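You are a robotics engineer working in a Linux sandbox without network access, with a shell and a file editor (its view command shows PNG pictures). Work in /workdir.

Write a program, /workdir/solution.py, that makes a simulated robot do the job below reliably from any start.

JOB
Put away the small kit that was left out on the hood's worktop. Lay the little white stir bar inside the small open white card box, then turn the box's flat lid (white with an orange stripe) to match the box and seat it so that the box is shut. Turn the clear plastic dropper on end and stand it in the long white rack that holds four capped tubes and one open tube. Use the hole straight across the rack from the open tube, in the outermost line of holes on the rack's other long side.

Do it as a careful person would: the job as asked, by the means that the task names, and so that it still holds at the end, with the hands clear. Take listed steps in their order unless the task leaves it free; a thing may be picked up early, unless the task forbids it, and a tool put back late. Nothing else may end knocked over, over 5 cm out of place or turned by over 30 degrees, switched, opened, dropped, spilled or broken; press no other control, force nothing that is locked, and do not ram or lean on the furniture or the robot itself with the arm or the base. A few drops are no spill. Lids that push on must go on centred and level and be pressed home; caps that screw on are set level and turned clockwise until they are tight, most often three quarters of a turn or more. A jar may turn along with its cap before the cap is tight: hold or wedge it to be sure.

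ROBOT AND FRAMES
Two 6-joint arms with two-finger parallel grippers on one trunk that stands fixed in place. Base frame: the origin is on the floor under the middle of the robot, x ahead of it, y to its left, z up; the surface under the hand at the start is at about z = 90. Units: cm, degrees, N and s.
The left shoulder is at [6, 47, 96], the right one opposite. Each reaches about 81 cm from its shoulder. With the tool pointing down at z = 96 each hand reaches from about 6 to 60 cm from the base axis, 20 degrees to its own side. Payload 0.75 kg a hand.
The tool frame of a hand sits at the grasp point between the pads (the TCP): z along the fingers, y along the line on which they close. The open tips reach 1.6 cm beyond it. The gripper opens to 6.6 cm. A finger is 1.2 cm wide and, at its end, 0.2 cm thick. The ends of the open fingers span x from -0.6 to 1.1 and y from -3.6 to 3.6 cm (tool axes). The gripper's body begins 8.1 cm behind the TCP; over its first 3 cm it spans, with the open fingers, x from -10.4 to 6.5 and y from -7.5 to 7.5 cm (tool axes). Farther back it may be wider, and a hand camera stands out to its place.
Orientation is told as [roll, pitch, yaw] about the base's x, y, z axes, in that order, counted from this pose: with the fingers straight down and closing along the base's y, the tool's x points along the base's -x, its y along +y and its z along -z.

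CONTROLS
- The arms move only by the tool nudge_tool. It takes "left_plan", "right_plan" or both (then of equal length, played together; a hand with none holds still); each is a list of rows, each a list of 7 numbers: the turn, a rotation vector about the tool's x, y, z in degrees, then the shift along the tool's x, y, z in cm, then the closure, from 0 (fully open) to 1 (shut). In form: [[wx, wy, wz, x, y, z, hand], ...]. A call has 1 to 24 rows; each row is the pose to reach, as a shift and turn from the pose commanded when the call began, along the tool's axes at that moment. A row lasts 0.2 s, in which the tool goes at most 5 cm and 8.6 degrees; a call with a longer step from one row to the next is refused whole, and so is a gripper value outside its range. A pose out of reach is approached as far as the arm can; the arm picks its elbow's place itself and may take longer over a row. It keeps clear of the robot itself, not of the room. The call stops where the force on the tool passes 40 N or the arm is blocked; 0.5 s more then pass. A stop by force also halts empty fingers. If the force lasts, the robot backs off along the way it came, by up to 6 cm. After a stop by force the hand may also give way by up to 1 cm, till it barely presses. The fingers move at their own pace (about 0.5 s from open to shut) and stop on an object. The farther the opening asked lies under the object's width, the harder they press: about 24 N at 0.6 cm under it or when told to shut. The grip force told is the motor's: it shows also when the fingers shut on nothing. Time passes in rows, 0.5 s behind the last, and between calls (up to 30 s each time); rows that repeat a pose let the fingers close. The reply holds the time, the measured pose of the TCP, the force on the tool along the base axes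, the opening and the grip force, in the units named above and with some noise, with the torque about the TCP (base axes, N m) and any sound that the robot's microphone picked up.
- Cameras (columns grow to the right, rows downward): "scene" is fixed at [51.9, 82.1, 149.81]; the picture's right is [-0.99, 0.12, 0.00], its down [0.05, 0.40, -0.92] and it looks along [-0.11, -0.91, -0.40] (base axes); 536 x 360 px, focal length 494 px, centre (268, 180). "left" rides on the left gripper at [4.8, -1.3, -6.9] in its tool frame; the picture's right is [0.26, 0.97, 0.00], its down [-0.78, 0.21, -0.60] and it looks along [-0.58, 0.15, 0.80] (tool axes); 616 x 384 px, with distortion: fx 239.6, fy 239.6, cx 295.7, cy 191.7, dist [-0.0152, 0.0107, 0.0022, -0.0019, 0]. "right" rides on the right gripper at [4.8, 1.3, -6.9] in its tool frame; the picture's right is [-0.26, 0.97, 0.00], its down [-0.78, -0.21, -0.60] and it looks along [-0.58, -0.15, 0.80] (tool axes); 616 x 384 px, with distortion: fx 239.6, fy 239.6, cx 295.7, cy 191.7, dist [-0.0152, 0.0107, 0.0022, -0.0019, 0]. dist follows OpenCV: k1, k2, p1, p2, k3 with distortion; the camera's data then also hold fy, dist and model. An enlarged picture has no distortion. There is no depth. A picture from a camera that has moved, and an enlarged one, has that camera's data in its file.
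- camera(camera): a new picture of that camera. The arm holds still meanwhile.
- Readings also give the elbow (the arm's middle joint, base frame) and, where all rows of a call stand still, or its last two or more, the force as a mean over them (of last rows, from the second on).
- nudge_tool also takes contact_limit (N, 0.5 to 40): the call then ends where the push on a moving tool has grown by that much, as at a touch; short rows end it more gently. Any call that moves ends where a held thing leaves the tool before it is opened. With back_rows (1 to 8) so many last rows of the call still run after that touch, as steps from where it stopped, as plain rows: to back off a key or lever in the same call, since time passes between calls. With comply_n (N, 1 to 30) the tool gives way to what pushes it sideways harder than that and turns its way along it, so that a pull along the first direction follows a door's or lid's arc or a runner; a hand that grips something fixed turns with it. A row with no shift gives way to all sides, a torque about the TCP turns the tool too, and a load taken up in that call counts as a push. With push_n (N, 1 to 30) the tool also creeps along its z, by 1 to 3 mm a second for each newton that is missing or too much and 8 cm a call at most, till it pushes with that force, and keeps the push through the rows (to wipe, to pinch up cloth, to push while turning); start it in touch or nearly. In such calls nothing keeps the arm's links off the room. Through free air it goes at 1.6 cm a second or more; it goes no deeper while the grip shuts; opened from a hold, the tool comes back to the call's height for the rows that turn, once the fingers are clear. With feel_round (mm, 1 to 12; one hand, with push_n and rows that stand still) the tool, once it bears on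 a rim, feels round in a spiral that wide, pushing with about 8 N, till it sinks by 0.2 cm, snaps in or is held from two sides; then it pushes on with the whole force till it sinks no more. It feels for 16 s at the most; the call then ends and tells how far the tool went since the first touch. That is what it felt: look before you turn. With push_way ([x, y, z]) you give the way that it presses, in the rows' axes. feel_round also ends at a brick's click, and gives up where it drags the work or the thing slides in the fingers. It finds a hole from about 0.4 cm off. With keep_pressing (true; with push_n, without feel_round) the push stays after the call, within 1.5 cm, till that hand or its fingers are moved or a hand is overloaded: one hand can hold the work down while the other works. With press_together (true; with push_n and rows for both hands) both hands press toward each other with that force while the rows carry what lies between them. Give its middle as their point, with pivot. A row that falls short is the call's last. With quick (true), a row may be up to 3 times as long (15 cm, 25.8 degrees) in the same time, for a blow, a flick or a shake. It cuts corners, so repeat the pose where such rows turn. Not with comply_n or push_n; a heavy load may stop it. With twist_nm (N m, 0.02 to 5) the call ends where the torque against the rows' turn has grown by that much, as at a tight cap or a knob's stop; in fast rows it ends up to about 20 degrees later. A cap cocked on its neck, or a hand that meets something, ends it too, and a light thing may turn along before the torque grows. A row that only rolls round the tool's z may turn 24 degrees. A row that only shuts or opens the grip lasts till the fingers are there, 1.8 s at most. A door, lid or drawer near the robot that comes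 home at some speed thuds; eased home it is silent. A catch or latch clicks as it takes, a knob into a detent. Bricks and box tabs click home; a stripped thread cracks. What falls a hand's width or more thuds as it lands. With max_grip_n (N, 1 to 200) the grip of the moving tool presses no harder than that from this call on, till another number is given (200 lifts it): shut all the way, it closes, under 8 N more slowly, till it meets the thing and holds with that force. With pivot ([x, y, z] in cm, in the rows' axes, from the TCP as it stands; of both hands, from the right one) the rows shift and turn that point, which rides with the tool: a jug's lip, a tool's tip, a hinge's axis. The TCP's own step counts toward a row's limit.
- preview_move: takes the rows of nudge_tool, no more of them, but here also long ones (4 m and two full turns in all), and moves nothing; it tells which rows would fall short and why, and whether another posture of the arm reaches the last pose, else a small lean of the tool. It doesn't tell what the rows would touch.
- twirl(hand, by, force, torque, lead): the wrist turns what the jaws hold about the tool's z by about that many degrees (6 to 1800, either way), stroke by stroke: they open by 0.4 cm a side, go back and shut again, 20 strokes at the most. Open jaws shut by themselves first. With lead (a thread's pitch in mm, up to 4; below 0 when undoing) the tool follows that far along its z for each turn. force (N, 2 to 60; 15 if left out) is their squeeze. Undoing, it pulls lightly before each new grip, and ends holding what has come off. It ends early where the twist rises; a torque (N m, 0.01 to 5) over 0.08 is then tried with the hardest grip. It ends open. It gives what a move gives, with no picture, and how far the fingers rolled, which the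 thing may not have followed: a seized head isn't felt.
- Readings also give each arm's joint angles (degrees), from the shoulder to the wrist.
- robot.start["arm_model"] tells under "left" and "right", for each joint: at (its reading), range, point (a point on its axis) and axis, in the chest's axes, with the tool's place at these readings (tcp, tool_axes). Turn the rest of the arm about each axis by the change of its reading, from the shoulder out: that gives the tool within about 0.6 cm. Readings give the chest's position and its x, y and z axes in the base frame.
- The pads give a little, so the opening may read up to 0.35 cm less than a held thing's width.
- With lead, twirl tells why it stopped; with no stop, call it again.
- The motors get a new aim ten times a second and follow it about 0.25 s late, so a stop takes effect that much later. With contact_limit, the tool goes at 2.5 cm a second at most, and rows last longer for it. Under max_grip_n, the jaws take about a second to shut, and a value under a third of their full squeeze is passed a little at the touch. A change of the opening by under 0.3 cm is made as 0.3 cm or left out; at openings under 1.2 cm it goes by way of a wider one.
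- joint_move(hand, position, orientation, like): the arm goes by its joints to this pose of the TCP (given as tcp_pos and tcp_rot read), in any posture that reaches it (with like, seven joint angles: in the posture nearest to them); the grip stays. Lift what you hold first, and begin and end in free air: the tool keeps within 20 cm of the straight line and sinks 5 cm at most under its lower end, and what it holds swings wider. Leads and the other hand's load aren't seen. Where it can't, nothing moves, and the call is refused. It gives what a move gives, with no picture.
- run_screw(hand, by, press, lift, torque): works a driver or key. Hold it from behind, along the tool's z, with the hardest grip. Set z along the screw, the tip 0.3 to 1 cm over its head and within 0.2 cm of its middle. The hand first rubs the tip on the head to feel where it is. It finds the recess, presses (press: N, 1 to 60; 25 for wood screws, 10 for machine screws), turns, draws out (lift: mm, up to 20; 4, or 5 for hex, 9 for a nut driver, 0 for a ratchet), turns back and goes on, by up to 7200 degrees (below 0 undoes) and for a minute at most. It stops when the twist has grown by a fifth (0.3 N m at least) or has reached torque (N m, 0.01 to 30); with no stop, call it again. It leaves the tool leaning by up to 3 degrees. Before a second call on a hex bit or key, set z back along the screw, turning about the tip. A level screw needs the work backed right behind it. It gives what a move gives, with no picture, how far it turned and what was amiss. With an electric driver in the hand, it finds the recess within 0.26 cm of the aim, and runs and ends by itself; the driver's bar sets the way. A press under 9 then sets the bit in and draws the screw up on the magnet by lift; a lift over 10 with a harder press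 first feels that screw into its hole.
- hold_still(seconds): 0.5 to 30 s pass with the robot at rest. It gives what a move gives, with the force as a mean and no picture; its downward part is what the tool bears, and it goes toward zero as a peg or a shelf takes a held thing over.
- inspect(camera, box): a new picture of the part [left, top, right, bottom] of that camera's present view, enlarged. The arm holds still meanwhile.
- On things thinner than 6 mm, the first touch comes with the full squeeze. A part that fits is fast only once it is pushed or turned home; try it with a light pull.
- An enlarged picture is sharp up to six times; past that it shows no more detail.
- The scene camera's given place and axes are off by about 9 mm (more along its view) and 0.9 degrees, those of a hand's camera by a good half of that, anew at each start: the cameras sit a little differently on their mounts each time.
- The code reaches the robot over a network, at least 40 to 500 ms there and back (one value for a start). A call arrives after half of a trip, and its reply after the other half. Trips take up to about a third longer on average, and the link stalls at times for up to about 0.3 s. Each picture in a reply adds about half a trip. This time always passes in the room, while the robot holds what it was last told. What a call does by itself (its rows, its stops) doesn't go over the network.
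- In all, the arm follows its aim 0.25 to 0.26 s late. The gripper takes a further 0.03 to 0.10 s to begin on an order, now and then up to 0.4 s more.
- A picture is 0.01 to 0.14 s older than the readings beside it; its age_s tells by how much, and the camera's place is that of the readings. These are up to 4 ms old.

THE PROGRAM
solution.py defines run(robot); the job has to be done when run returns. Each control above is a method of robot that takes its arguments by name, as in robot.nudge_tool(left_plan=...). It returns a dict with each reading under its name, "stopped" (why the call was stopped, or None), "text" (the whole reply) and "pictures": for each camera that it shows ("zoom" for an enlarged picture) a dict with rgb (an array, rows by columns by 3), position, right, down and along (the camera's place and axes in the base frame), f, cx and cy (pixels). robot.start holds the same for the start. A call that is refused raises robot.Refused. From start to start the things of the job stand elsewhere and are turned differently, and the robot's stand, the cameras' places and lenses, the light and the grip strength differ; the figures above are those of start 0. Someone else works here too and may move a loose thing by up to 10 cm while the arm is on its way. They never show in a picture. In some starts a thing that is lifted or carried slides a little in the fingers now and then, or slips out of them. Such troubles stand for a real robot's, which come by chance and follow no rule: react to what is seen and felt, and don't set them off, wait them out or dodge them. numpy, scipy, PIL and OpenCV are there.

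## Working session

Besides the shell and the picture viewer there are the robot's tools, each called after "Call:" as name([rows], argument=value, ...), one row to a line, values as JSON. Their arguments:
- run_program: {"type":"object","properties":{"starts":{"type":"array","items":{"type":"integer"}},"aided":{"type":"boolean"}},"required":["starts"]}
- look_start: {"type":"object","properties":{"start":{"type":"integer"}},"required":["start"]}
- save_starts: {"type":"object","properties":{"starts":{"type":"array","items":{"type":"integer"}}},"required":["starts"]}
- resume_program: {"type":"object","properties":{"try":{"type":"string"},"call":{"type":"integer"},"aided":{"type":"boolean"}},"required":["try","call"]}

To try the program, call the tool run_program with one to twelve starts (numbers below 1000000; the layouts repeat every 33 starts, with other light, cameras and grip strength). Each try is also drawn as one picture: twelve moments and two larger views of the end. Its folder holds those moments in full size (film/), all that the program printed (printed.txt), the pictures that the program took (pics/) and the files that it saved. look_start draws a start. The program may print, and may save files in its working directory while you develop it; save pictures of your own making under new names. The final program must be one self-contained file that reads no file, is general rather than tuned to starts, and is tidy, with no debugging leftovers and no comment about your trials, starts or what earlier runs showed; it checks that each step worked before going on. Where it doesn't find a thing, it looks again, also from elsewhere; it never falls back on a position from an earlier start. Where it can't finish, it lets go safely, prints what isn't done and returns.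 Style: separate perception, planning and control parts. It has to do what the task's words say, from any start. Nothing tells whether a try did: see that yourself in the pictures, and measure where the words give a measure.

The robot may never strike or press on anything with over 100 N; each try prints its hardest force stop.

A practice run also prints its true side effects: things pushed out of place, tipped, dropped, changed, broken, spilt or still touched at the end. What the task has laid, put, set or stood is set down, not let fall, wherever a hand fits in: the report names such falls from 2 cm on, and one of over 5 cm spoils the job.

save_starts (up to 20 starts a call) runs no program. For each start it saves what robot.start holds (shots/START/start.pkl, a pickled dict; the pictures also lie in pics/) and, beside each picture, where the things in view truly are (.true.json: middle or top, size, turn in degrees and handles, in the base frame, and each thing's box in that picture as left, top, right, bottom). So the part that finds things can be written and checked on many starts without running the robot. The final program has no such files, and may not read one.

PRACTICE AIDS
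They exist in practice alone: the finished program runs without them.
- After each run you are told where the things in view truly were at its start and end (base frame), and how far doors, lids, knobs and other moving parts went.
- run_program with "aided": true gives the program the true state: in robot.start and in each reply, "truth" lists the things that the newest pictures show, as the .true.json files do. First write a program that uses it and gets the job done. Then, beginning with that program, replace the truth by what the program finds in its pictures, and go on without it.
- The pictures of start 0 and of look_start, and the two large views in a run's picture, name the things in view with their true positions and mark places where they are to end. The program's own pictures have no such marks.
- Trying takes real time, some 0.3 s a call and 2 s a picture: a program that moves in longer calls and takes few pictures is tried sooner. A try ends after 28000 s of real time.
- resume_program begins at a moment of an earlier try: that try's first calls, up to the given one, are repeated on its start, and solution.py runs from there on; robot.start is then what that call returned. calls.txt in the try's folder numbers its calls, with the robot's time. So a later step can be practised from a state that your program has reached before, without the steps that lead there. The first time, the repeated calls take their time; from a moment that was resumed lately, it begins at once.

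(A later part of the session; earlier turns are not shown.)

```bash
cd /workdir; cat src/p4_world.py src/p6_control.py
```

```text
# ----------------------------------------------------------------------------------------------
# Perception 3: one estimate of the arm's errors, the cameras' mounts and the things' places
# ----------------------------------------------------------------------------------------------

class View:
    """One standstill of the arm, with its joints as read; none for the fixed scene camera."""

    def __init__(self, joints=None):
        self.joints, self.wobble = joints, np.zeros(6)


class Stay:
    """One stay of a thing in one place."""

    def __init__(self, shape, T):
        self.shape, self.pose, self.first, self.confirmed = shape, T, T, False


class Sighting(NamedTuple):
    view: View
    stay: Stay
    marks: Marks


def by_camera(slope, thing, camera):
    """Turn a derivative by the thing's twist into one by the camera's twist."""
    lever = np.radians(np.cross(thing[:3, 3] - camera[:3, 3], slope[:, :3]))
    return -np.c_[slope[:, :3], slope[:, 3:] + lever]


class Estimate:
    """Fits the joints' offsets and sag, both cameras' errors and all stays to all sightings."""
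    OFFSET, SAG, MOUNT, SCENE = np.s_[0:6], np.s_[6:12], np.s_[12:18], np.s_[18:24]
    SPREAD = np.array([1.2, 1.2, 1.5, 2.5, 2.5, 3.0] + [0.01, 0.04, 0.1, 0.3, 0.5, 0.01]
                      + [0.5] * 6 + [0.7] * 3 + [0.6] * 3)
    WOBBLE = np.array([0.025] * 3 + [0.06] * 3)
    ROAM = np.array([3.0, 3.0, 10.0])

    def __init__(self, kinematics, hand_camera, scene_camera):
        self.kinematics, self.told_mount, self.told_scene = kinematics, hand_camera, scene_camera
        self.errors = np.zeros(len(self.SPREAD))
        self.scene = View()
        self.fingers = Marks.join([])
        self.sightings = []

    def true_joints(self, read, errors=None):
        errors = self.errors if errors is None else errors
        return read + errors[self.OFFSET] + errors[self.SAG] * self.kinematics.gravity(read)

    def read_joints(self, true):
        read = true - self.errors[self.OFFSET]
        return read + true - self.true_joints(read)

    def mount(self, errors=None):
        return displaced(self.told_mount, (self.errors if errors is None else errors)[self.MOUNT])

    def cameras(self, views, errors=None):
        errors = self.errors if errors is None else errors
        joints = np.array([np.zeros(6) if v.joints is None else v.joints for v in views])
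        poses = self.kinematics.forward(self.true_joints(joints, errors)) @ self.mount(errors)
        poses[[v.joints is None for v in views]] = displaced(self.told_scene, errors[self.SCENE])
        return displaced(poses, [v.wobble for v in views])

    def aim(self, picture):
        picture.pose = self.cameras([picture.view])[0]
        return picture

    def solve(self, softness=(30.0, 8.0, 3.0, 2.0, 2.0)):
        views = list(dict.fromkeys([self.scene] + [s.view for s in self.sightings]))
        stays = list(dict.fromkeys(s.stay for s in self.sightings))
        count = len(self.errors)
        spread = np.r_[self.SPREAD, np.tile(self.WOBBLE, len(views)), np.tile(self.ROAM, len(stays))]
        at = {v: count + 6 * i + np.arange(6) for i, v in enumerate(views)}
        at.update({s: count + 6 * len(views) + 3 * i + np.arange(3) for i, s in enumerate(stays)})
        level = [0, 1, 5]
        for soft in softness:
            cameras, mount = self.cameras(views), self.mount()
            chain = np.stack([difference(self.cameras(views, self.errors + 1e-3 * e), cameras)
                              for e in np.eye(count)], -1) / 1e-3
            misfit, slope = self.fingers.residuals(mount, np.eye(4))
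            terms = [(np.arange(count)[self.MOUNT], by_camera(slope, np.eye(4), mount), misfit)]
            for view, stay, marks in self.sightings:
                i = views.index(view)
                misfit, slope = marks.residuals(cameras[i], stay.pose)
                own = by_camera(slope, stay.pose, cameras[i])
                terms.append((np.r_[:count, at[view], at[stay]],
                              np.c_[own @ chain[i], own, slope[:, level]], misfit))
            state = np.concatenate([self.errors] + [v.wobble for v in views]
                                   + [difference(s.pose, s.first)[level] for s in stays])
            normal, gradient = np.diag(spread ** -2), state / spread ** 2
            for index, slope, misfit in terms:
                weighted = slope.T / (1 + (misfit / soft) ** 2)
                normal[np.ix_(index, index)] += weighted @ slope
                gradient[index] += weighted @ misfit
            step = -np.linalg.solve(normal, gradient)
            self.errors = self.errors + step[:count]
            for view in views:
                view.wobble = view.wobble + step[at[view]]
            for stay in stays:
                stay.pose = displaced(stay.pose, step[at[stay]] @ np.eye(6)[level])


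class World:
    """Where the things are, as far as the pictures have shown."""
    LEVEL = np.array([1.0, 1.0, 0.0, 0.0, 0.0, 6.0])

    def __init__(self, estimate, hood):
        self.estimate, self.hood = estimate, hood
        self.stays = {}
        self.missing = [LID, BOX, RACK, DROPPER, BAR]
        self.last_seen, self.refuted, self.extras, self.handled = {}, [], [], set()
        self.tube_votes = np.zeros(12)

    def pose(self, shape):
        if shape not in self.stays:
            raise Trouble(f"the {shape.name} is not where it was")
        return self.stays[shape].pose

    def put(self, shape, T):
        self.remove(shape)
        self.stays[shape] = Stay(shape, T)

    def remove(self, shape):
        self.stays.pop(shape, None)
        self.missing = [other for other in self.missing if other is not shape]

    def lose(self, shape, near):
        self.remove(shape)
        self.missing.append(shape)
        self.last_seen[shape] = levelled(near)
        if shape is RACK:
            self.tube_votes[:] = 0

    def still(self, shape, T):
        """Whether the thing is known to be about in pose T."""
        return shape in self.stays and np.linalg.norm(
            apply(self.pose(shape), shape.corners()) - apply(T, shape.corners()), axis=1).max() < 1.2

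    def aboard(self, shape):
        """Whether the thing lies on top of the box."""
        return shape in self.stays and self.pose(shape)[2, 3] > TABLE + BOX.size[2] - 0.01

    def askew(self, shape):
        """Whether the thing leans on something."""
        return shape in self.stays and tilt(self.pose(shape)) > 0.01

    def lid_astray(self):
        """Whether the lid may lie anywhere and anyhow, and so may be hiding other things."""
        return LID in self.handled and LID in self.missing

    def things(self, *but):
        return [solid for shape, stay in self.stays.items() if shape not in but
                for solid in shape.solids(stay.pose)]

    def solids(self, *but):
        """All that the arm has to keep clear of, save the given things."""
        solids = self.hood.solids() + self.things(*but) + self.extras
        if RACK in self.missing:
            solids.append(self.hood.blanket(26.0, 11.0))
        elif BOX in self.missing:
            solids.append(self.hood.blanket(15.0, 3.0))
        return solids

    def unhidden(self, picture, shape):
        """The picture without the parts that show other things."""
        others = self.hood.fixtures()
        for other, stay in self.stays.items():
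            under = stay.pose[2, 3] < self.stays.get(shape, stay).pose[2, 3] - 1
            if other is not shape and not under:
                others += other.solids(stay.pose)
        return self.estimate.aim(picture).without([solid.cloud() for solid in others])

    def slack(self, view):
        """How far from its expected place a thing may appear, for want of calibration."""
        views = {s.view for s in self.estimate.sightings}
        if view.joints is None:
            return 1.2 if view in views else 5.0
        return np.interp(len(views), [1, 2, 5], [5.0, 3.5, 1.2])

    def follow(self, picture, shapes=None, trusted=True):
        """Look for known things where they were, and return those that are seen.

        A trusted picture with a good view of a thing's place also tells that it has moved or gone.
        """
        fresh, movable, slack = [], [], self.slack(picture.view)
        trusted = trusted and not self.lid_astray()
        for shape in [s for s in shapes or self.stays if s in self.stays]:
            if self.askew(shape) or (shape is BOX and self.aboard(LID)):
                continue
            stay, clear = self.stays[shape], self.unhidden(picture, shape)
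            shown = share_shown(clear, shape, stay.pose)
            if shown < 0.3:
                continue
            match = spot_near(clear, shape, stay.pose, slack)
            if match.score > shape.sure and match.seen > (0.3 if slack < 2 else 0.6):
                freedom = [0.4, 0.4, 0.1 * slack, 0.6 * slack, 0.6 * slack, 3]
                (marks,), T = trace([clear], shape, match.pose, freedom, (0.35, 0.2, 0.15))
                fresh += [Sighting(picture.view, stay, marks)] if len(marks.sigma) >= 4 else []
                if trusted and match.seen > 0.65:
                    movable.append(stay)
                    stay.confirmed = True
                if shape is RACK and match.seen > 0.9:
                    self.tube_votes += RACK.tubes(picture, T)
            elif trusted and shown > 0.65 and match.score * match.seen < 0.8 * shape.sure * shown:
                self.lose(shape, stay.pose)
                self.refuted += [] if stay.confirmed else [(shape, stay.pose[:2, 3])]
        return [s.stay.shape for s in self.absorb(picture, fresh, movable)] if fresh else []

    def absorb(self, picture, fresh, movable):
        """Add sightings to the estimate. One that stands apart starts a new stay, or is left out."""
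        old, kept = self.estimate.sightings, []
        self.estimate.sightings = old + fresh
        self.estimate.solve()
        self.estimate.aim(picture)
        for view, stay, marks in fresh:
            own, corners = fit_pose([(marks, picture.pose)], stay.pose, self.LEVEL), stay.shape.corners()
            apart = np.linalg.norm(apply(own, corners) - apply(stay.pose, corners), axis=1).max()
            if apart < 0.15 + 3.0 / picture.scale(own[:3, 3]):
                kept.append(Sighting(view, stay, marks))
            elif stay in movable:
                self.put(stay.shape, own)
                kept.append(Sighting(view, self.stays[stay.shape], marks))
        self.estimate.sightings = old + kept
        self.estimate.solve((3.0, 2.0, 2.0))
        self.estimate.aim(picture)
        return kept

    def candidate(self, clear, shape):
        """The likeliest place of a missing thing in one picture."""
        area = self.hood.area() + [[-4, -3], [10 if shape is RACK else 4, 8]]
        solids = self.hood.fixtures()[:1] + self.things(shape)
        wrong = [place for other, place in self.refuted if other is shape]

        def handicap(xy):
            points = np.dstack([xy, np.full(xy.shape[:2], TABLE + 0.1)])
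            taken = np.min([solid.distance(points) + solid.margin for solid in solids], axis=0) < 0.3
            return taken + sum(0.25 * (np.linalg.norm(xy - place, axis=2) < 2.5) for place in wrong)

        return spot(clear, shape, area, np.arange(0, shape.period, shape.yaw_step),
                    handicap=handicap, step=0.18).pose

    def search_fallen_lid(self, pictures):
        """Take up the lid if it shows: flat on the worktop, flat on the box, or leaning."""
        pictures, seeds = [self.estimate.aim(picture) for picture in pictures], []
        area, yaws = self.hood.area() + [[-9, -4], [10, 10]], np.arange(0, 360, 10)
        for picture in pictures:
            for lift in (0.0, 1.4, BOX.size[2]):
                match = spot(picture, LID, area, yaws, lift, step=0.25)
                if match.score * match.seen > 0.25:
                    seeds += [match.pose, match.pose @ pose(turn(2, 180), 2 * LID.STRIPE_AT * Y)]
        best, merit = None, LID.sure
        for seed in seeds:
            showing = [picture for picture in pictures if share_shown(picture, LID, seed) > 0.6]
            if showing:
                T = tumbled(showing, LID, seed)
                score = np.mean([scores(picture, LID, T[None]) for picture in showing])
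                best, merit = (T, score) if score > merit else (best, merit)
        if best is not None:
            print("fallen", merit, best[:3, 3], tilt(best))
            lifts = [lift for lift in (0.0, BOX.size[2])
                     if abs(apply(best, LID.corners()[::2])[:, 2] - TABLE - lift).max() < 0.5]
            self.put(LID, levelled(best, lifts[0]) if lifts else best)

    def search(self, pictures, shapes=None):
        """Take up those missing things on which the pictures agree."""
        for shape in [s for s in shapes or self.missing if s in self.missing]:
            if shape is LID and self.lid_astray():
                self.search_fallen_lid(pictures)
                continue
            clears, best = [self.unhidden(picture, shape) for picture in pictures], (0.05, None)
            for T in [self.candidate(clear, shape) for clear in clears]:
                matches = [spot_near(c, shape, T, self.slack(c.view), 6.0) for c in clears]
                votes = [m.seen ** 2 * (m.score - shape.sure) for m in matches]
                if sum(votes) > best[0] and max(m.seen for m in matches) > 0.6:
                    best = (sum(votes), matches[np.argmax(votes)].pose, np.argsort(votes)[::-1])
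            if best[1] is not None:
                self.put(shape, best[1])
                for i in best[2]:
                    self.follow(pictures[i], [shape], trusted=False)

    def open_tube(self):
        """The rack's column that holds the open tube, or None while that is unclear."""
        second, first = np.argsort(self.tube_votes)[-2:]
        return first if self.tube_votes[first] > max(self.tube_votes[second], 0) + 0.6 else None

    def hole(self, height=RACK.FLOOR):
        """The middle of the hole straight across the rack from the open tube."""
        if self.open_tube() is None:
            raise Trouble("the open tube has not been made out")
        return apply(self.pose(RACK), RACK.hole(self.open_tube(), 0, height))
# ----------------------------------------------------------------------------------------------
# Control: making a soft arm with friction go where it is meant to
# ----------------------------------------------------------------------------------------------

def read_pose(reading, side):
    rotation = Rotation.from_euler("xyz", reading[side + "_tcp_rot"], degrees=True).as_matrix()
    return pose(rotation @ DOWN, reading[side + "_tcp_pos"])


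class Friction:
    """Learns how far each joint's command must lead it: a middle, plus or minus a dead band."""

    def __init__(self, kinematics):
        self.kinematics = kinematics
        self.state = np.array([0, -0.9, 0.2, 0, -0.2, 0] + [0.15, 1.1, 0.45, 0.3, 0.35, 0.25])
        self.doubt = np.diag(np.array([0.2, 0.5, 0.4, 0.3, 0.3, 0.3]
                                      + [0.1, 0.4, 0.2, 0.15, 0.15, 0.15]) ** 2)

    def lead(self, ways):
        return self.state[:6] + ways * self.state[6:]

    def learn(self, command, before, after, ways):
        moved = after - before
        self.doubt[:6, :6] += np.diag((0.04 + 0.004 * np.minimum(abs(moved), 40)) ** 2)
        surprise = command - after - self.lead(ways)
        told = (ways != 0) & ((moved * ways > 0.3) | (surprise * ways > 0))
        here = self.kinematics.forward(after)
        slope = difference(self.kinematics.forward(after + 0.01 * np.eye(6)), here).T / 0.01
        jitter = np.linalg.pinv(slope) * [0.07, 0.07, 0.07, 0.1, 0.1, 0.1]
        noise = (jitter @ jitter.T + 0.01 * np.eye(6))[np.ix_(told, told)]
        model = np.c_[np.eye(6), np.diag(ways)][told]
        gain = self.doubt @ model.T @ np.linalg.inv(model @ self.doubt @ model.T + noise)
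        self.state = self.state + gain @ np.clip(surprise[told], -1.5, 1.5)
        self.doubt = self.doubt - gain @ model @ self.doubt


class Arm:
    """One arm, moved in true joint angles and true poses as far as the estimate knows them."""

    def __init__(self, robot, estimate):
        self.robot, self.estimate, self.kinematics = robot, estimate, estimate.kinematics
        self.side = self.kinematics.side
        self.friction = Friction(self.kinematics)
        self.reading = robot.start
        self.closure = 0.0
        self.command = read_pose(self.reading, self.side)

    @property
    def read(self):
        told = self.kinematics.joints(self.reading)
        solved = self.kinematics.solve(read_pose(self.reading, self.side), flip=told[4] < 0)
        return solved if (abs(solved - told) < 1.5).all() else told

    @property
    def joints(self):
        return self.estimate.true_joints(self.read)

    @property
    def tool(self):
        return self.kinematics.forward(self.joints)

    @property
    def opening(self):
        return self.reading[self.side + "_width"]

    def call(self, control, **arguments):
        """Use one of the robot's controls; Trouble if it is refused or stops short."""
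        try:
            self.reading = getattr(self.robot, control)(**arguments)
        except self.robot.Refused as refusal:
            raise Trouble(f"a move was refused ({refusal})") from refusal
        if self.reading["stopped"] or "out of reach" in self.reading["text"]:
            self.command = self.kinematics.forward(self.read + self.friction.lead(0))
            raise Trouble(f"a move was cut short ({self.reading['stopped'] or 'out of reach'})")

    def synchronise(self):
        """Command the pose that holds the arm where it is, so that the command is known."""
        self.command = self.kinematics.forward(self.read + self.friction.lead(0))
        angles = Rotation.from_matrix(self.command[:3, :3] @ DOWN).as_euler("xyz", degrees=True)
        self.call("joint_move", hand=self.side, position=self.command[:3, 3].tolist(),
                  orientation=angles.tolist(), like=list(self.reading[self.side + "_joint angles"]))

    def send(self, poses, **options):
        """Play commanded tool poses as rows."""
        for first in range(0, len(poses), 24):
            part = poses[first:first + 24]
            steps = difference(inverse(self.command) @ part, np.eye(4))
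            rows = np.c_[steps[:, 3:], steps[:, :3], np.full(len(part), self.closure)].tolist()
            self.call("nudge_tool", **{self.side + "_plan": rows}, **options)
            self.command = part[-1]

    def follow(self, way, pace=2.5, learn=True, corners=True):
        """Go through these postures, about `pace` cm to a row, leading each joint's friction."""
        before = last = self.read
        ways, postures = np.zeros(6), []
        for goal in self.estimate.read_joints(np.asarray(way)):
            step = difference(*self.kinematics.forward([goal, last]))
            length = max(np.linalg.norm(step[:3]), 0.4 * np.linalg.norm(step[3:]),
                         0.5 * abs(goal - last) @ SWING)
            ways = np.where(abs(goal - last) > 0.08, np.sign(goal - last), 0.0)
            postures += postures[-1:] if corners else []
            postures += list(np.linspace(last, goal, 2 + int(length / pace))[1:]
                             + self.friction.lead(ways))
            last = goal
        poses = [self.command]
        for goal in self.kinematics.forward(postures + postures[-1:]):
            step = difference(goal, poses[-1])
            count = 1 + int(max(np.linalg.norm(step[:3]) / 4.5, np.linalg.norm(step[3:]) / 8))
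            poses += list(displaced(poses[-1], np.arange(1, count + 1)[:, None] / count * step))
        self.send(np.array(poses[1:]))
        if learn:
            self.friction.learn(postures[-1], before, self.read, ways)

    def line(self, goal, pace=0.8, learn=True):
        """Go straight to a tool pose."""
        step = difference(goal, self.tool)
        count = 1 + int(np.linalg.norm(step[:3]) / 2.5)
        way = self.kinematics.solve(
            displaced(self.tool, np.arange(1, count + 1)[:, None] / count * step))
        if not np.isfinite(way).all() or abs(way[0] - self.joints).max() > 45:
            raise Trouble("a straight move is out of reach")
        self.follow(way, pace, learn, corners=False)

    def wipe(self, start, end, depth):
        """Slide from one tool pose to another, pressing down as if to go `depth` deeper."""
        step = difference(end, start)
        way = displaced(start, np.linspace(0, step, 2 + int(np.linalg.norm(step[:3]) / 2)))
        self.follow(self.kinematics.solve(shifted(way, -depth * UP)), 0.5, learn=False, corners=False)

    def miss(self, goal, point=TIPS):
        """How far a point of the tool is from its place in the goal pose, and the turn left."""
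        return np.r_[apply(goal, point) - apply(self.tool, point), difference(goal, self.tool)[3:]]

    def settle(self, goal, within=0.08, point=TIPS, tries=5):
        """Go to a pose and correct until the point is there, above all sideways."""
        for _ in range(tries):
            self.line(goal)
            miss = self.miss(goal, point)
            if np.linalg.norm(miss[:3] * [1, 1, 0.3]) < within and np.linalg.norm(miss[3:]) < 1.0:
                return

    def touch(self, goal, way, point=TIPS, beyond=1.0):
        """Creep along `way` through the goal until something bears; the height left above the goal."""
        for depth in np.arange(-0.25, beyond, 0.25):
            before = self.miss(goal, point)[2]
            self.line(shifted(goal, depth * way), pace=0.4, learn=False)
            if depth > 0 and self.miss(goal, point)[2] - before < 0.08:
                break
        return -self.miss(goal, point)[2]

    def rise(self, height):
        """Go straight up, or as near to that as the arm reaches, and take up a known command there."""
        for way in (UP, unit(UP - self.tool[:3, 2]), -self.tool[:3, 2]):
            if np.isfinite(self.kinematics.solve(shifted(self.tool, 1.3 * height * way))).all():
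                self.line(shifted(self.tool, height * way), learn=False)
                break
        self.synchronise()

    def relax(self):
        """Stop pressing, without moving."""
        self.line(self.tool, learn=False)

    def grip(self, opening, force=None):
        """Move the fingers and wait for them."""
        closure = float(np.clip(1 - opening / FULL_OPENING, 0, 1))
        if closure or self.closure:
            self.closure = closure
            self.send(np.repeat(self.command[None], 5, axis=0), **({"max_grip_n": force} if force else {}))


class Cameras:
    """The pictures of one arm's hand camera and of the scene camera."""

    def __init__(self, robot, estimate):
        self.robot, self.estimate, self.side = robot, estimate, estimate.kinematics.side

    def hand(self):
        picture = Picture(self.robot.camera(camera=self.side)["pictures"][self.side])
        picture.view = View(self.estimate.kinematics.solve(picture.told @ inverse(self.estimate.told_mount)))
        return self.estimate.aim(picture)

    def scene(self):
        picture = Picture(self.robot.camera(camera="scene")["pictures"]["scene"])
        picture.view = self.estimate.scene
        return self.estimate.aim(picture)

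    def closer(self, picture, points, pad=14):
        """An enlarged picture of the part that shows these points; None if that gains little."""
        pixels, size = picture.project(points), np.array([picture.width, picture.height])
        low, high = np.clip([pixels.min(0) - pad, pixels.max(0) + pad], 0, size)
        half = size / 2 * max(1 / 6, *((high - low) / size))
        if half[0] > size[0] / 3 or (high <= low).any():
            return None
        middle = np.clip((low + high) / 2, half, size - half)
        reply = self.robot.inspect(camera="scene" if picture.view.joints is None else self.side,
                                   box=[int(v) for v in np.r_[middle - half, middle + half]])
        enlarged = Picture(reply["pictures"]["zoom"])
        enlarged.view = picture.view
        return self.estimate.aim(enlarged)
```

```bash
cd /workdir; cat src/p5_planning.py
```

```text
# ----------------------------------------------------------------------------------------------
# Planning: free space, ways through it, and the choice of looks, grips and places
# ----------------------------------------------------------------------------------------------

SWING = np.array([0.9, 0.9, 0.6, 0.25, 0.35, 0.15])     # cm of travel to a degree of each joint
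FOLDED, HALF_FOLDED = (-45, 115, 0, 110), (-22, 102, 0, 100)
APPROACH = 3.5

# Balls (x, y, z, radius) round the gripper's rail, its two cameras and the wrist.
PALM = np.array([(0, y, -10.0, 2.3) for y in (-5.6, -2.8, 0, 2.8, 5.6)]
                + [(-8.1, 0, -10.4, 3.0), (-4.5, 0, -11.5, 2.2), (5.2, 1.4, -8, 1.6),
                   (5.2, -1.4, -8, 1.6), (3.2, 0, -9.8, 2.0)]
                + [(0, 0, z, 3.5) for z in (-13.5, -17, -20)])


def finger(opening, side, z=(1.6, 1.1, 0.6, 0.1, -0.4, -1.0, -1.8, -2.7, -3.7, -5.0, -6.5)):
    """Points on the four long edges of one finger."""
    z = np.asarray(z)
    back, front, thick = (np.interp(z, [-6.5, -3.7, -1.0, 1.6], values) for values in
                          ([-2.4, -2.1, -1.1, -0.2], [2.4, 1.9, 1.35, 0.8], [3.3, 2.5, 1.35, 0.2]))
    return np.concatenate([np.c_[x, side * (opening / 2 + y), z]
                           for x in (back, front) for y in (0 * z, thick)])


class Space:
    """Where one arm may be, given the solids, the gripper's opening and the points of a load.

    With `touching`, the fingers may come down to the worktop.
    """
    GAP = 1.3

    def __init__(self, kinematics, solids, opening=FULL_OPENING, load=np.zeros((0, 3)), touching=False):
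        self.kinematics, self.solids, self.touching = kinematics, solids, touching
        self.outlines = [finger(opening, -1), finger(opening, 1), load]
        points = np.concatenate(self.outlines)
        self.balls = np.r_[PALM, np.c_[points, np.zeros(len(points))]]

    def clearance(self, q):
        """The gap between the arm and the nearest solid or the worktop, for each posture."""
        elbow, fore, tool = self.kinematics.chain(q)
        links = [(fore[:, :3, 3], elbow, 3.3), (elbow, self.kinematics.shoulder + 0 * elbow, 3.8)]
        points = np.concatenate([apply(tool, self.balls[:, :3])] + [
            np.linspace(start, end, 9, endpoint=False, axis=1) for start, end, _ in links], 1)
        radii = np.r_[self.balls[:, 3], np.repeat([radius for *_, radius in links], 9)]
        gap = (points[..., 2] - TABLE - np.where(radii > 0, radii + 0.6, -1.0 * self.touching)).min(1)
        for solid in self.solids:
            gap = np.minimum(gap, (solid.distance(points) - radii).min(1))
        return gap

    def exposure(self, tools):
        """How bad a fall of the load would be: worse from higher up, and onto other things."""
        if not len(self.outlines[2]):
            return np.zeros(tools.shape[:-2])
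        points = apply(tools, self.outlines[2][::3])
        below = points * [1, 1, 0] + (TABLE + 0.1) * UP
        over = np.min([solid.distance(below) for solid in self.solids], axis=0) < 0.5
        return 0.3 * (points[..., 2].min(-1) - TABLE) + 3 * over.mean(-1)

    def strain(self, q):
        """How near postures are to a limit or a singularity; infinite if too near."""
        bend = q[..., 2] - self.kinematics.crank
        room = np.stack([(bend - 20) / 18, (q[..., 4] - 15) / 15, (121 - q[..., 4]) / 10,
                         (155 - abs(q[..., 3])) / 45, (166 - abs(q[..., 5])) / 20,
                         (66 - q[..., 1]) / 8, (150 - q[..., 2]) / 15], -1)
        cost = (np.maximum(1 - room, 0) ** 2) @ [3.0, 1.5, 1.0, 1.0, 1.0, 1.0, 1.0]
        return np.where((room > 0).all(-1), cost, np.inf)

    def rank(self, tools, backs, costs, near, count=1):
        """The cheapest tool poses that can be reached in a line from `backs` behind them."""
        backs = np.broadcast_to(backs, (len(tools), 3))
        q = self.kinematics.solve(shifted(tools[:, None], [[0], [0.2], [0.5], [1]] * backs[:, None]))
        costs = (costs + self.strain(q).max(1) + 0.003 * (abs(q[:, -1] - near) @ SWING)
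                 + np.where(abs(np.diff(q, axis=1)).max((1, 2)) < 30, 0, np.inf))
        order = [i for i in np.argsort(costs) if np.isfinite(costs[i])]
        found = []
        for first in range(0, len(order), 100):
            batch = order[first:first + 100]
            if len(found) >= count and costs[batch[0]] > found[count - 1][0]:
                break
            gap = self.clearance(q[batch].reshape(-1, 6)).reshape(len(batch), -1).min(1)
            found += [(costs[i] + 4 * max(0.5 - g, 0) ** 2, i) for i, g in zip(batch, gap) if g > 0]
            found.sort()
        return found[:count]

    def route(self, start, goal):
        """Postures from start to goal with free straight moves between them, or None."""
        ends = np.array([start, goal])
        tools = self.kinematics.forward(ends)
        raised = self.kinematics.solve(np.concatenate(
            [shifted(tools, d * way) for d in (2, 4, 8, 13) for way in (UP, -tools[:, :3, 2])]))
        folded = np.array([[waist, *fold, roll] for waist in np.linspace(start[0], goal[0], 3)
                           for fold in (FOLDED, HALF_FOLDED) for roll in ends[:, 5]])
        rng = np.random.default_rng(0)
        mixed = start + rng.uniform(-0.1, 1.1, (900, 6)) * (goal - start)
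        mixed += rng.uniform(0.1, 1, (900, 1)) * rng.normal([0, -18, 18, 0, 0, 0],
                                                            [12, 14, 18, 20, 18, 30], (900, 6))
        for extra in (raised, np.r_[raised, folded, mixed[:60]], np.r_[raised, folded, mixed[60:300]],
                      np.r_[raised, folded, mixed[300:]]):
            extra = extra[np.isfinite(self.strain(extra))]
            way = self.connect(np.r_[ends, extra[self.clearance(extra) > self.GAP]])
            if way is not None:
                return way
        return None

    def low_route(self, start, goal, count=400):
        """A way of two straight legs on which the load is least exposed, or None."""
        ends, rng = np.array([start, goal]), np.random.default_rng(0)
        first, last = self.kinematics.forward(ends)
        part = rng.uniform(0.0, 0.9, (count, 1))
        rotation = self.kinematics.forward(start + part * (goal - start))[:, :3, :3]
        upward = unit(np.einsum("nij,nj->ni", rotation, (1 - part) * first[2, :3] + part * last[2, :3]))
        righting = unit(np.cross(upward, UP)) * np.degrees(np.arccos(np.clip(upward[:, 2:], -1, 1)))
        vias = pose(from_rotvec(righting) @ rotation, (1 - part) * first[:3, 3] + part * last[:3, 3]
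                    + rng.uniform(0, 1, (count, 1)) * rng.normal([0, 0, 1.5], [7, 7, 2], (count, 3)))
        along = np.linspace(0, 1, 9)[1:, None, None]
        tools = np.concatenate([displaced(first, along * difference(vias, first)),
                                displaced(vias, along * difference(last, vias))])
        q = np.concatenate([np.tile(start, (1, count, 1)), self.kinematics.solve(tools)])
        steps = abs(np.diff(q, axis=0))
        costs = ((steps @ SWING) * (1 + self.exposure(tools))).sum(0) + 10 * self.strain(q[1:]).max(0)
        costs = np.where((steps < 25).all((0, 2)), costs, np.inf)
        for i in np.argsort(costs)[:np.isfinite(costs).sum()]:
            if self.passable(np.linspace(q[:-1, i], q[1:, i], 3, axis=1).reshape(-1, 6), ends):
                return q[:, i]
        return None

    def passable(self, q, ends):
        """Whether these postures keep their distance, which may be less near the ends of their way."""
        places = self.kinematics.forward(ends)[:, :3, 3]
        away = np.linalg.norm(self.kinematics.forward(q)[:, None, :3, 3] - places, axis=2)
        needed = np.minimum(self.GAP, (self.clearance(ends) - 0.3 + 0.15 * away).min(1))
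        return all((self.clearance(q[::step]) > needed[::step]).all() for step in (7, 1))

    def connect(self, nodes):
        """The shortest free way through the nodes from the first to the second, or None."""
        lengths = np.linalg.norm((nodes[:, None] - nodes) * SWING, axis=2)
        lengths = lengths * (1 + lengths / 150) + 6.0

        def free(a, b):
            count = 2 + int(abs(nodes[a] - nodes[b]) @ SWING)
            return self.passable(np.linspace(nodes[a], nodes[b], count), nodes[:2])

        checked = set()
        for _ in range(500):
            distance, before = dijkstra(lengths, indices=0, return_predecessors=True)
            if not np.isfinite(distance[1]):
                break
            way = [1]
            while way[0] != 0:
                way.insert(0, before[way[0]])
            for a, b in zip(way, way[1:]):
                if (a, b) not in checked and not free(a, b):
                    lengths[a, b] = lengths[b, a] = np.inf
                    break
                checked.add((a, b))
            else:
                return nodes[way]
        return None


def best_look(space, lens, tools, costs, points, near):
    """The posture, among these tool poses, from which the hand camera best sees the points."""
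    lens = lens.without(space.outlines)
    lens.free = cv2.erode(lens.free, np.ones((15, 15)), borderValue=0)
    hidden = 1 - lens.shows(apply(inverse(tools), points)).mean(1)
    eyes, centre = apply(tools, lens.eye[None])[:, 0], points.mean(0)
    sight = np.linspace(eyes, centre + 0 * eyes, 10, axis=1)[:, :-2]
    blocked = np.min([s.distance(sight).min(1) + s.margin for s in space.solids], axis=0) < 0.5
    slant = np.degrees(np.arccos(unit(eyes - centre)[:, 2]))
    costs = costs + 10 * hidden + 5 * blocked + (slant / 35) ** 2 + space.exposure(tools)
    found = space.rank(tools, -1.2 * UP, costs, near)
    if not found:
        raise Trouble("no place to look from can be reached")
    return space.kinematics.solve(tools[found[0][1]])


def plan_look(space, lens, points, near, distance, avoid=()):
    """A posture for a look at the points from about that distance, unlike those to avoid."""
    centre = points.mean(0)
    outward = heading(centre - space.kinematics.shoulder)
    swing, lean, spin, ahead, aside, scale = grid(
        [-30, 0, 30], [0, 12, 24, 36, 48], np.arange(-150, 151, 30), [-0.15, -0.35],
        [-0.6, -0.1, 0.4], [0.8, 1.0, 1.3]).T
    rotation = turn(2, outward + swing) @ turn(1, -lean) @ turn(2, spin) @ DOWN
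    target = lens.eye + distance * scale[:, None] * unit(np.c_[ahead, aside, np.ones_like(ahead)])
    tools = pose(rotation, centre - (rotation @ target[..., None])[..., 0])
    wrists, costs = space.kinematics.solve(tools)[:, 3:], 3 * np.log(scale) ** 2
    for other in avoid:
        costs = costs + 1.5 * np.exp(-(np.linalg.norm(wrists - other[3:], axis=1) / 40) ** 2)
    return best_look(space, lens, tools, costs, points, near)


def plan_hover(space, lens, points, goal, here):
    """A posture close to the tool pose `goal`, and turned like it, for a last look at the points."""
    ahead, aside, back, rise = grid([-9, -7, -5, -3, -1.5, 0, 1.5], [-8, -6, -4, -2, 0, 2, 4, 6, 8],
                                    [0, 3, 6, 9], [0.5, 2, 4, 7]).T
    shifts = np.c_[ahead, aside, -back] @ goal[:3, :3].T + rise[:, None] * UP
    tools = shifted(goal, shifts)
    costs = 0.3 * np.linalg.norm(shifts, axis=1)
    if len(space.outlines[2]):
        costs += 0.15 * np.linalg.norm((tools - here)[:, :3, 3], axis=1)
    return best_look(space, lens, tools, costs, points, space.kinematics.solve(goal))


def downward(tools):
    """The steepest way down that stays in the plane between the fingers."""
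    across = tools[..., :3, 1]
    return unit(across * across[..., 2:] - UP)


class Grasp:
    """The ways to pinch a thing across the x of one of its seats, with the fingertips down at it.

    The tool leans along the seat (with its camera uppermost where positive) and rolls round it.
    """

    def __init__(self, widths, opening, force, seats, seat_costs, height, lean, roll, lift=2.5):
        self.widths, self.opening, self.force, self.lift = widths, opening, force, lift
        self.on_worktop = not seats[:, 2, 3].any()
        spin, lean, roll = grid([0, 180], np.arange(-lean, lean + 1, 6), np.arange(-roll, roll + 1, 6)).T
        grips = pose(turn(2, spin) @ turn(0, roll) @ turn(1, lean) @ DOWN, height * UP) @ pose(None, -TIPS)
        lowest = apply(grips, np.r_[finger(opening, -1), finger(opening, 1)])[..., 2].min(1)
        way = downward(grips)
        self.grips = (seats[:, None] @ shifted(grips, way * lowest[:, None] / -way[:, 2:])).reshape(-1, 4, 4)
        self.costs = np.add.outer(seat_costs, (lean / 45) ** 2 + (roll / 12) ** 2).ravel()


def along(*places):
    return pose(None, np.outer(places, X))


WALLS = np.array([pose(turn(2, heading(half)), middle - BOX.WALL / 2 * out + 1.6 * UP)
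                  for middle, half, out in sides(*BOX.size[:2])])
GRASPS = {
    BAR: Grasp((0.6, 1.15), 2.1, 14.0, along(0), [0], 0.5, 42, 30),
    LID: Grasp((3.8, 4.3), 5.4, 14.0, along(0, -0.8, 0.8, -1.6, 1.6), [0, 0.3, 0.3, 1.1, 1.1], 0.15, 48, 0,
               lift=3.6),
    DROPPER: Grasp((0.25, 0.85), 1.7, 12.0, along(1.3, 0.2, -1.0, -2.2, 2.8, 4.2),
                   [0, 0.1, 0.3, 0.5, 0.5, 1], 0.5, 42, 30),
    BOX: Grasp((0.12, 0.55), 1.3, 6.0, WALLS, [0, 0, 0, 0], 0.0, 42, 6, lift=1.4),
}
PRESSES = Grasp((0, 0), 0.0, 0.0, pose(turn(2, np.arange(0, 180, 30))), np.zeros(6), 0.0, 48, 12)


class Place:
    """Where a thing is to be put: in or on its `host`, which it nears from `rise` cm above."""
    host, rise, steps, bears, release = None, 1.7, (0.6,), True, 1.0

    def tools(self, world, grips):
        """For each grip, tool poses that hold the thing in place, and their costs."""
        raise NotImplementedError

    def landmarks(self, world):
        return apply(world.pose(BOX), grid([-4, 0, 4], [-2.5, 0, 2.5], [1.5, 2.7]))

    def resting(self, world, T):
        """Where a thing that is let go in pose T comes to lie."""
        return levelled(T)

    def retreat(self, tool):
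        return -APPROACH * downward(tool)

    def sidestep(self, world):
        """A shift made just before the thing touches down."""
        return np.zeros(3)


class InBox(Place):
    """The bar, as low in the box as the fingers fit."""
    host, rise, steps, bears, release = BOX, 2.8, (1.5, 0.0), False, 0.4

    def resting(self, world, T):
        return None

    def tools(self, world, grips):
        yaw, pitch, roll = grid([-20, 0, 20, 160, 180, 200], [-12, 0, 12], np.arange(-48, 49, 8)).T
        goals = pose(turn(2, yaw) @ turn(1, pitch) @ turn(0, roll)) @ inverse(BAR.axis)
        tools = goals @ grips[:, None]
        steps = np.arange(1.6, -2.0, -0.2)
        points = apply(tools, np.concatenate([finger(BAR.size[1] + 0.4, side, steps) for side in (-1, 1)]))
        outside = (abs(points[..., :2]) > np.array(BOX.size[:2]) / 2 - BOX.WALL - 0.15).any(-1)
        needed = (np.where(outside, BOX.size[2] + 0.1, BOX.WALL + 0.1) - points[..., 2]).max(-1)
        resting = BOX.WALL + BAR.size[2] / 2
        height = np.maximum(needed, resting + 0.15 + 1.5 * abs(np.sin(np.radians(pitch))))
        costs = 2 * (height - resting) ** 2 + (wrap(yaw, 180) / 30) ** 2 + (pitch / 20) ** 2
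        return (world.pose(BOX) @ shifted(tools, height[..., None] * UP),
                np.where(height - resting < 1.8, costs, np.inf))


class OnBox(Place):
    """The lid on the box: level, or at need leaning on one side of the rim."""
    host, rise, steps, release = BOX, 1.5, (0.5,), 1.2

    def resting(self, world, T):
        return levelled(T, BOX.size[2])

    def tools(self, world, grips):
        yaw, pitch, roll = grid([0, 180], [-6, 0, 6], np.arange(-18, 19, 3)).T
        pivot = np.c_[np.sign(pitch) * BOX.size[0] / 2, -np.sign(roll) * BOX.size[1] / 2, 0 * yaw]
        goals = (pose(turn(2, yaw), BOX.size[2] * UP) @ pose(turn(1, pitch) @ turn(0, roll), pivot)
                 @ pose(None, -pivot))
        tools = world.pose(BOX) @ goals @ grips[:, None]
        return tools, np.broadcast_to(0.6 * (abs(roll) + abs(pitch)), tools.shape[:2])


class InRack(Place):
    """The dropper, tip down, in the outermost hole across from the open tube.

    It is inclined a little and laid against one corner of the hole, so that it does not tip over.
    """
    host, rise, steps, release = RACK, 6.0, (5.3, 3.9, 2.2, 0.7), 2.8
    CORNER, INCLINE = unit([-1.0, 1.0, 0.0]), 4.0

    def landmarks(self, world):
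        return world.hole(RACK.size[2]) + grid([-4, 0, 4], [-1, 3], [0]) @ world.pose(RACK)[:3, :3].T

    def resting(self, world, T):
        return None

    def retreat(self, tool):
        return -5.0 * tool[:3, 2]

    def sidestep(self, world):
        return 0.5 * world.pose(RACK)[:3, :3] @ self.CORNER

    def tools(self, world, grips):
        upright = (pose(from_rotvec(self.INCLINE * np.cross(UP, unit(self.sidestep(world)))), world.hole())
                   @ pose(turn(2, np.arange(0, 360, 6)) @ turn(1, 90), DROPPER.TIP * UP))
        tools = upright @ inverse(DROPPER.axis) @ grips[:, None]
        dip, camera_below = np.degrees(np.arcsin(-tools[..., 2, 2])), tools[..., 2, 0] < 0
        return tools, np.where(camera_below & (dip > 5), ((dip - 40) / 15) ** 2, np.inf)


class OnTable(Place):
    """Any of these poses on the worktop; a round thing may be rolled about its axis."""

    def __init__(self, shape, spots, costs):
        rolls = np.arange(-24, 25, 12) if isinstance(shape, Rod) else np.zeros(1)
        axis = getattr(shape, "axis", np.eye(4))
        self.spots = (spots[:, None] @ axis @ pose(turn(0, rolls)) @ inverse(axis)).reshape(-1, 4, 4)
        self.costs = np.repeat(costs, len(rolls))

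    def tools(self, world, grips):
        tools = self.spots @ grips[:, None]
        return tools, self.costs + (np.degrees(np.arcsin(tools[..., 2, 1])) / 12) ** 2


class Planner:
    """Chooses grips and places in the world as it is known."""

    def __init__(self, kinematics, world):
        self.kinematics, self.world = kinematics, world

    def space(self, opening, *but):
        return Space(self.kinematics, self.world.solids(*but), opening, touching=True)

    def placing(self, shape, place, grip, near, stay=None):
        """The cheapest tool pose that puts the thing in its place: (cost, pose), or (inf, None)."""
        (tools,), (costs,) = place.tools(self.world, grip[None])
        if stay is not None:
            costs = costs + 0.1 * np.linalg.norm(difference(tools, stay)[:, 3:], axis=1)
        space = self.space(GRASPS[shape].widths[1] + 0.65, shape, None if place.host is RACK else place.host)
        found = space.rank(tools, place.rise * UP, costs, near)
        return (found[0][0], tools[found[0][1]]) if found else (np.inf, None)

    def transfers(self, shape, sources, source_costs, place, near, count=1):
        """The cheapest ways from one of these poses to the place: (cost, source, grip) each."""
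        grasp = GRASPS[shape]
        space = self.space(grasp.opening, shape, BOX if self.world.aboard(shape) else None)
        at_least = np.concatenate([
            (costs + space.strain(self.kinematics.solve(tools))).min(1)
            for tools, costs in (place.tools(self.world, part) for part in np.array_split(grasp.grips, 20))])
        useful = np.argsort(grasp.costs + at_least)[:40 + 2000 // len(sources)]
        picks, at_least = (sources[:, None] @ grasp.grips[useful]).reshape(-1, 4, 4), at_least[useful]
        found = space.rank(picks, -APPROACH * downward(picks),
                           (source_costs[:, None] + grasp.costs[useful] + at_least).ravel(), near,
                           150 + 6 * count)
        ways, extra = {}, {}
        for cost, i in found:
            source, k = divmod(i, len(useful))
            if len(ways) >= count and cost > sorted(ways.values())[count - 1][0]:
                break
            if k not in extra:
                extra[k] = self.placing(shape, place, grasp.grips[useful[k]], near)[0] - at_least[k]
            if cost + extra[k] < ways.get(source, (np.inf,))[0]:
                ways[source] = (cost + extra[k], source, useful[k])
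        return sorted(ways.values())[:count]

    def transfer(self, shape, place, near):
        """The cost of taking a thing from where it is to the place, and the grip: or (inf, None)."""
        ways = self.transfers(shape, self.world.pose(shape)[None], np.zeros(1), place, near)
        return (ways[0][0], GRASPS[shape].grips[ways[0][2]]) if ways else (np.inf, None)

    def gap(self, shape, poses):
        """How far the thing would be from all else in each of these poses."""
        points = apply(poses, shape.cloud())
        return np.min([solid.distance(points).min(-1) for solid in self.world.solids(shape)], axis=0)

    def free_spots(self, shape):
        """Level poses on the worktop where the thing lies well clear of all else, and their costs."""
        (x0, y0), (x1, y1) = self.world.hood.area()
        spots = flat(*grid(np.arange(x0 + 3, x1, 3), np.arange(y0 + 3, y1 - 6, 3), np.arange(0, 360, 15)).T)
        gap = self.gap(shape, spots)
        return spots[gap > 1.5], 0.4 * np.maximum(4.5 - gap[gap > 1.5], 0)

    def stopover(self, shape, place, near):
        """Spots on the worktop from which a second grip takes the thing to its place, or None."""
        spots, costs = self.free_spots(shape)
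        ways = self.transfers(shape, spots, costs, place, near, 120)
        if not ways:
            return None
        costs, sources, _ = zip(*ways)
        return OnTable(shape, spots[list(sources)], np.array(costs))

    def lid_drag(self, near):
        """Tool poses between which shut fingertips draw the lid to where it can be taken, or None."""
        lying, space = self.world.pose(LID), self.space(0.0, LID)
        distance, bearing = grid([2.5, 4.0, 6.0, 9.0], np.arange(0, 360, 30)).T
        shifts = distance[:, None] * turn(2, bearing)[:, :, 0]
        ways = shifted(levelled(lying), np.linspace(0, shifts, 7))
        gaps = self.gap(LID, ways)
        usable = np.flatnonzero((gaps[-1] > 1.0) & (gaps > np.minimum(gaps[0] - 0.1, 0.5)).all(0))
        costs = 0.2 * distance + 0.4 * np.maximum(4.5 - gaps[-1], 0) - 8 * unit(shifts) @ lying[:3, 2]
        low_part = np.r_[np.clip(-6 * lying[2, :2], -1, 1) * [1.2, 0.5], LID.size[2]]
        starts = shifted(PRESSES.grips, apply(lying, low_part))
        sinking = (apply(lying, low_part)[2] - TABLE - LID.size[2]) * UP
        options = self.transfers(LID, ways[-1, usable], costs[usable], OnBox(), near, 8) if len(usable) else []
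        for _, source, _ in options:
            ends = shifted(starts, shifts[usable[source]] - sinking)
            q = self.kinematics.solve(ends)
            found = space.rank(starts, APPROACH * UP,
                               np.where(space.clearance(q) > 0, PRESSES.costs + space.strain(q), np.inf), near)
            if found:
                return starts[found[0][1]], ends[found[0][1]]
        return None

    def box_shift(self, home, steps, near):
        """A small shift of the box that eases these (shape, place) steps enough, or None."""
        def cost(T, shape, place):
            trial = copy.copy(self.world)
            trial.stays = {**self.world.stays, BOX: Stay(BOX, T)}
            if shape is LID:
                trial.stays.pop(BAR, None)
            return min(Planner(self.kinematics, trial).transfer(shape, place, near)[0], 40.0)

        now = self.world.pose(BOX)
        present = [cost(now, *step) for step in steps]
        if present[-1] < 3.5 and present[0] < 7:
            return None
        distance, bearing, yaw = grid([1.8, 3.6], np.arange(0, 360, 30), [-20, 0, 20]).T
        spots = pose(turn(2, yaw) @ home[:3, :3], home[:3, 3] + distance[:, None] * turn(2, bearing)[:, :, 0])
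        costs = 0.3 * distance + 0.02 * abs(yaw) + np.where(self.gap(BOX, spots) > 0.4, 0, np.inf)
        for step, count in zip(steps[::-1], (len(spots), 10)):
            kept = [i for i in np.argsort(costs)[:count] if np.isfinite(costs[i])]
            spots, costs = spots[kept], costs[kept] + [cost(T, *step) for T in spots[kept]]
        place = OnTable(BOX, spots, costs) if len(spots) else None
        return place if place and self.transfer(BOX, place, near)[0] + 1.0 < sum(present) else None

    def trial_pulls(self, lens, seated, lid):
        """Small moves of the seated lid, those first that best bare the rim of a box left behind."""
        box = self.world.pose(BOX)
        space = Space(self.kinematics, self.world.solids(BOX), LID.size[1],
                      apply(inverse(seated) @ box, BOX.cloud()), touching=True)
        lens = lens.without(space.outlines[:2] + [apply(lid, LID.cloud())])
        distance, bearing = grid([1.6, 2.4], np.arange(0, 360, 30)).T
        tools = shifted(seated, distance[:, None] * turn(2, bearing)[:, :, 0] + 0.8 * UP)
        points = apply(inverse(tools) @ box, BOX.RIM.reshape(-1, 3))
        bared = lens.shows(points).reshape(len(tools), -1, 3).all(2).sum(1)
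        postures = self.kinematics.solve(tools)
        usable = np.isfinite(space.strain(postures)) & (space.clearance(postures) > -0.2)
        return tools[np.argsort(distance - np.where(usable, bared, -99))]
```

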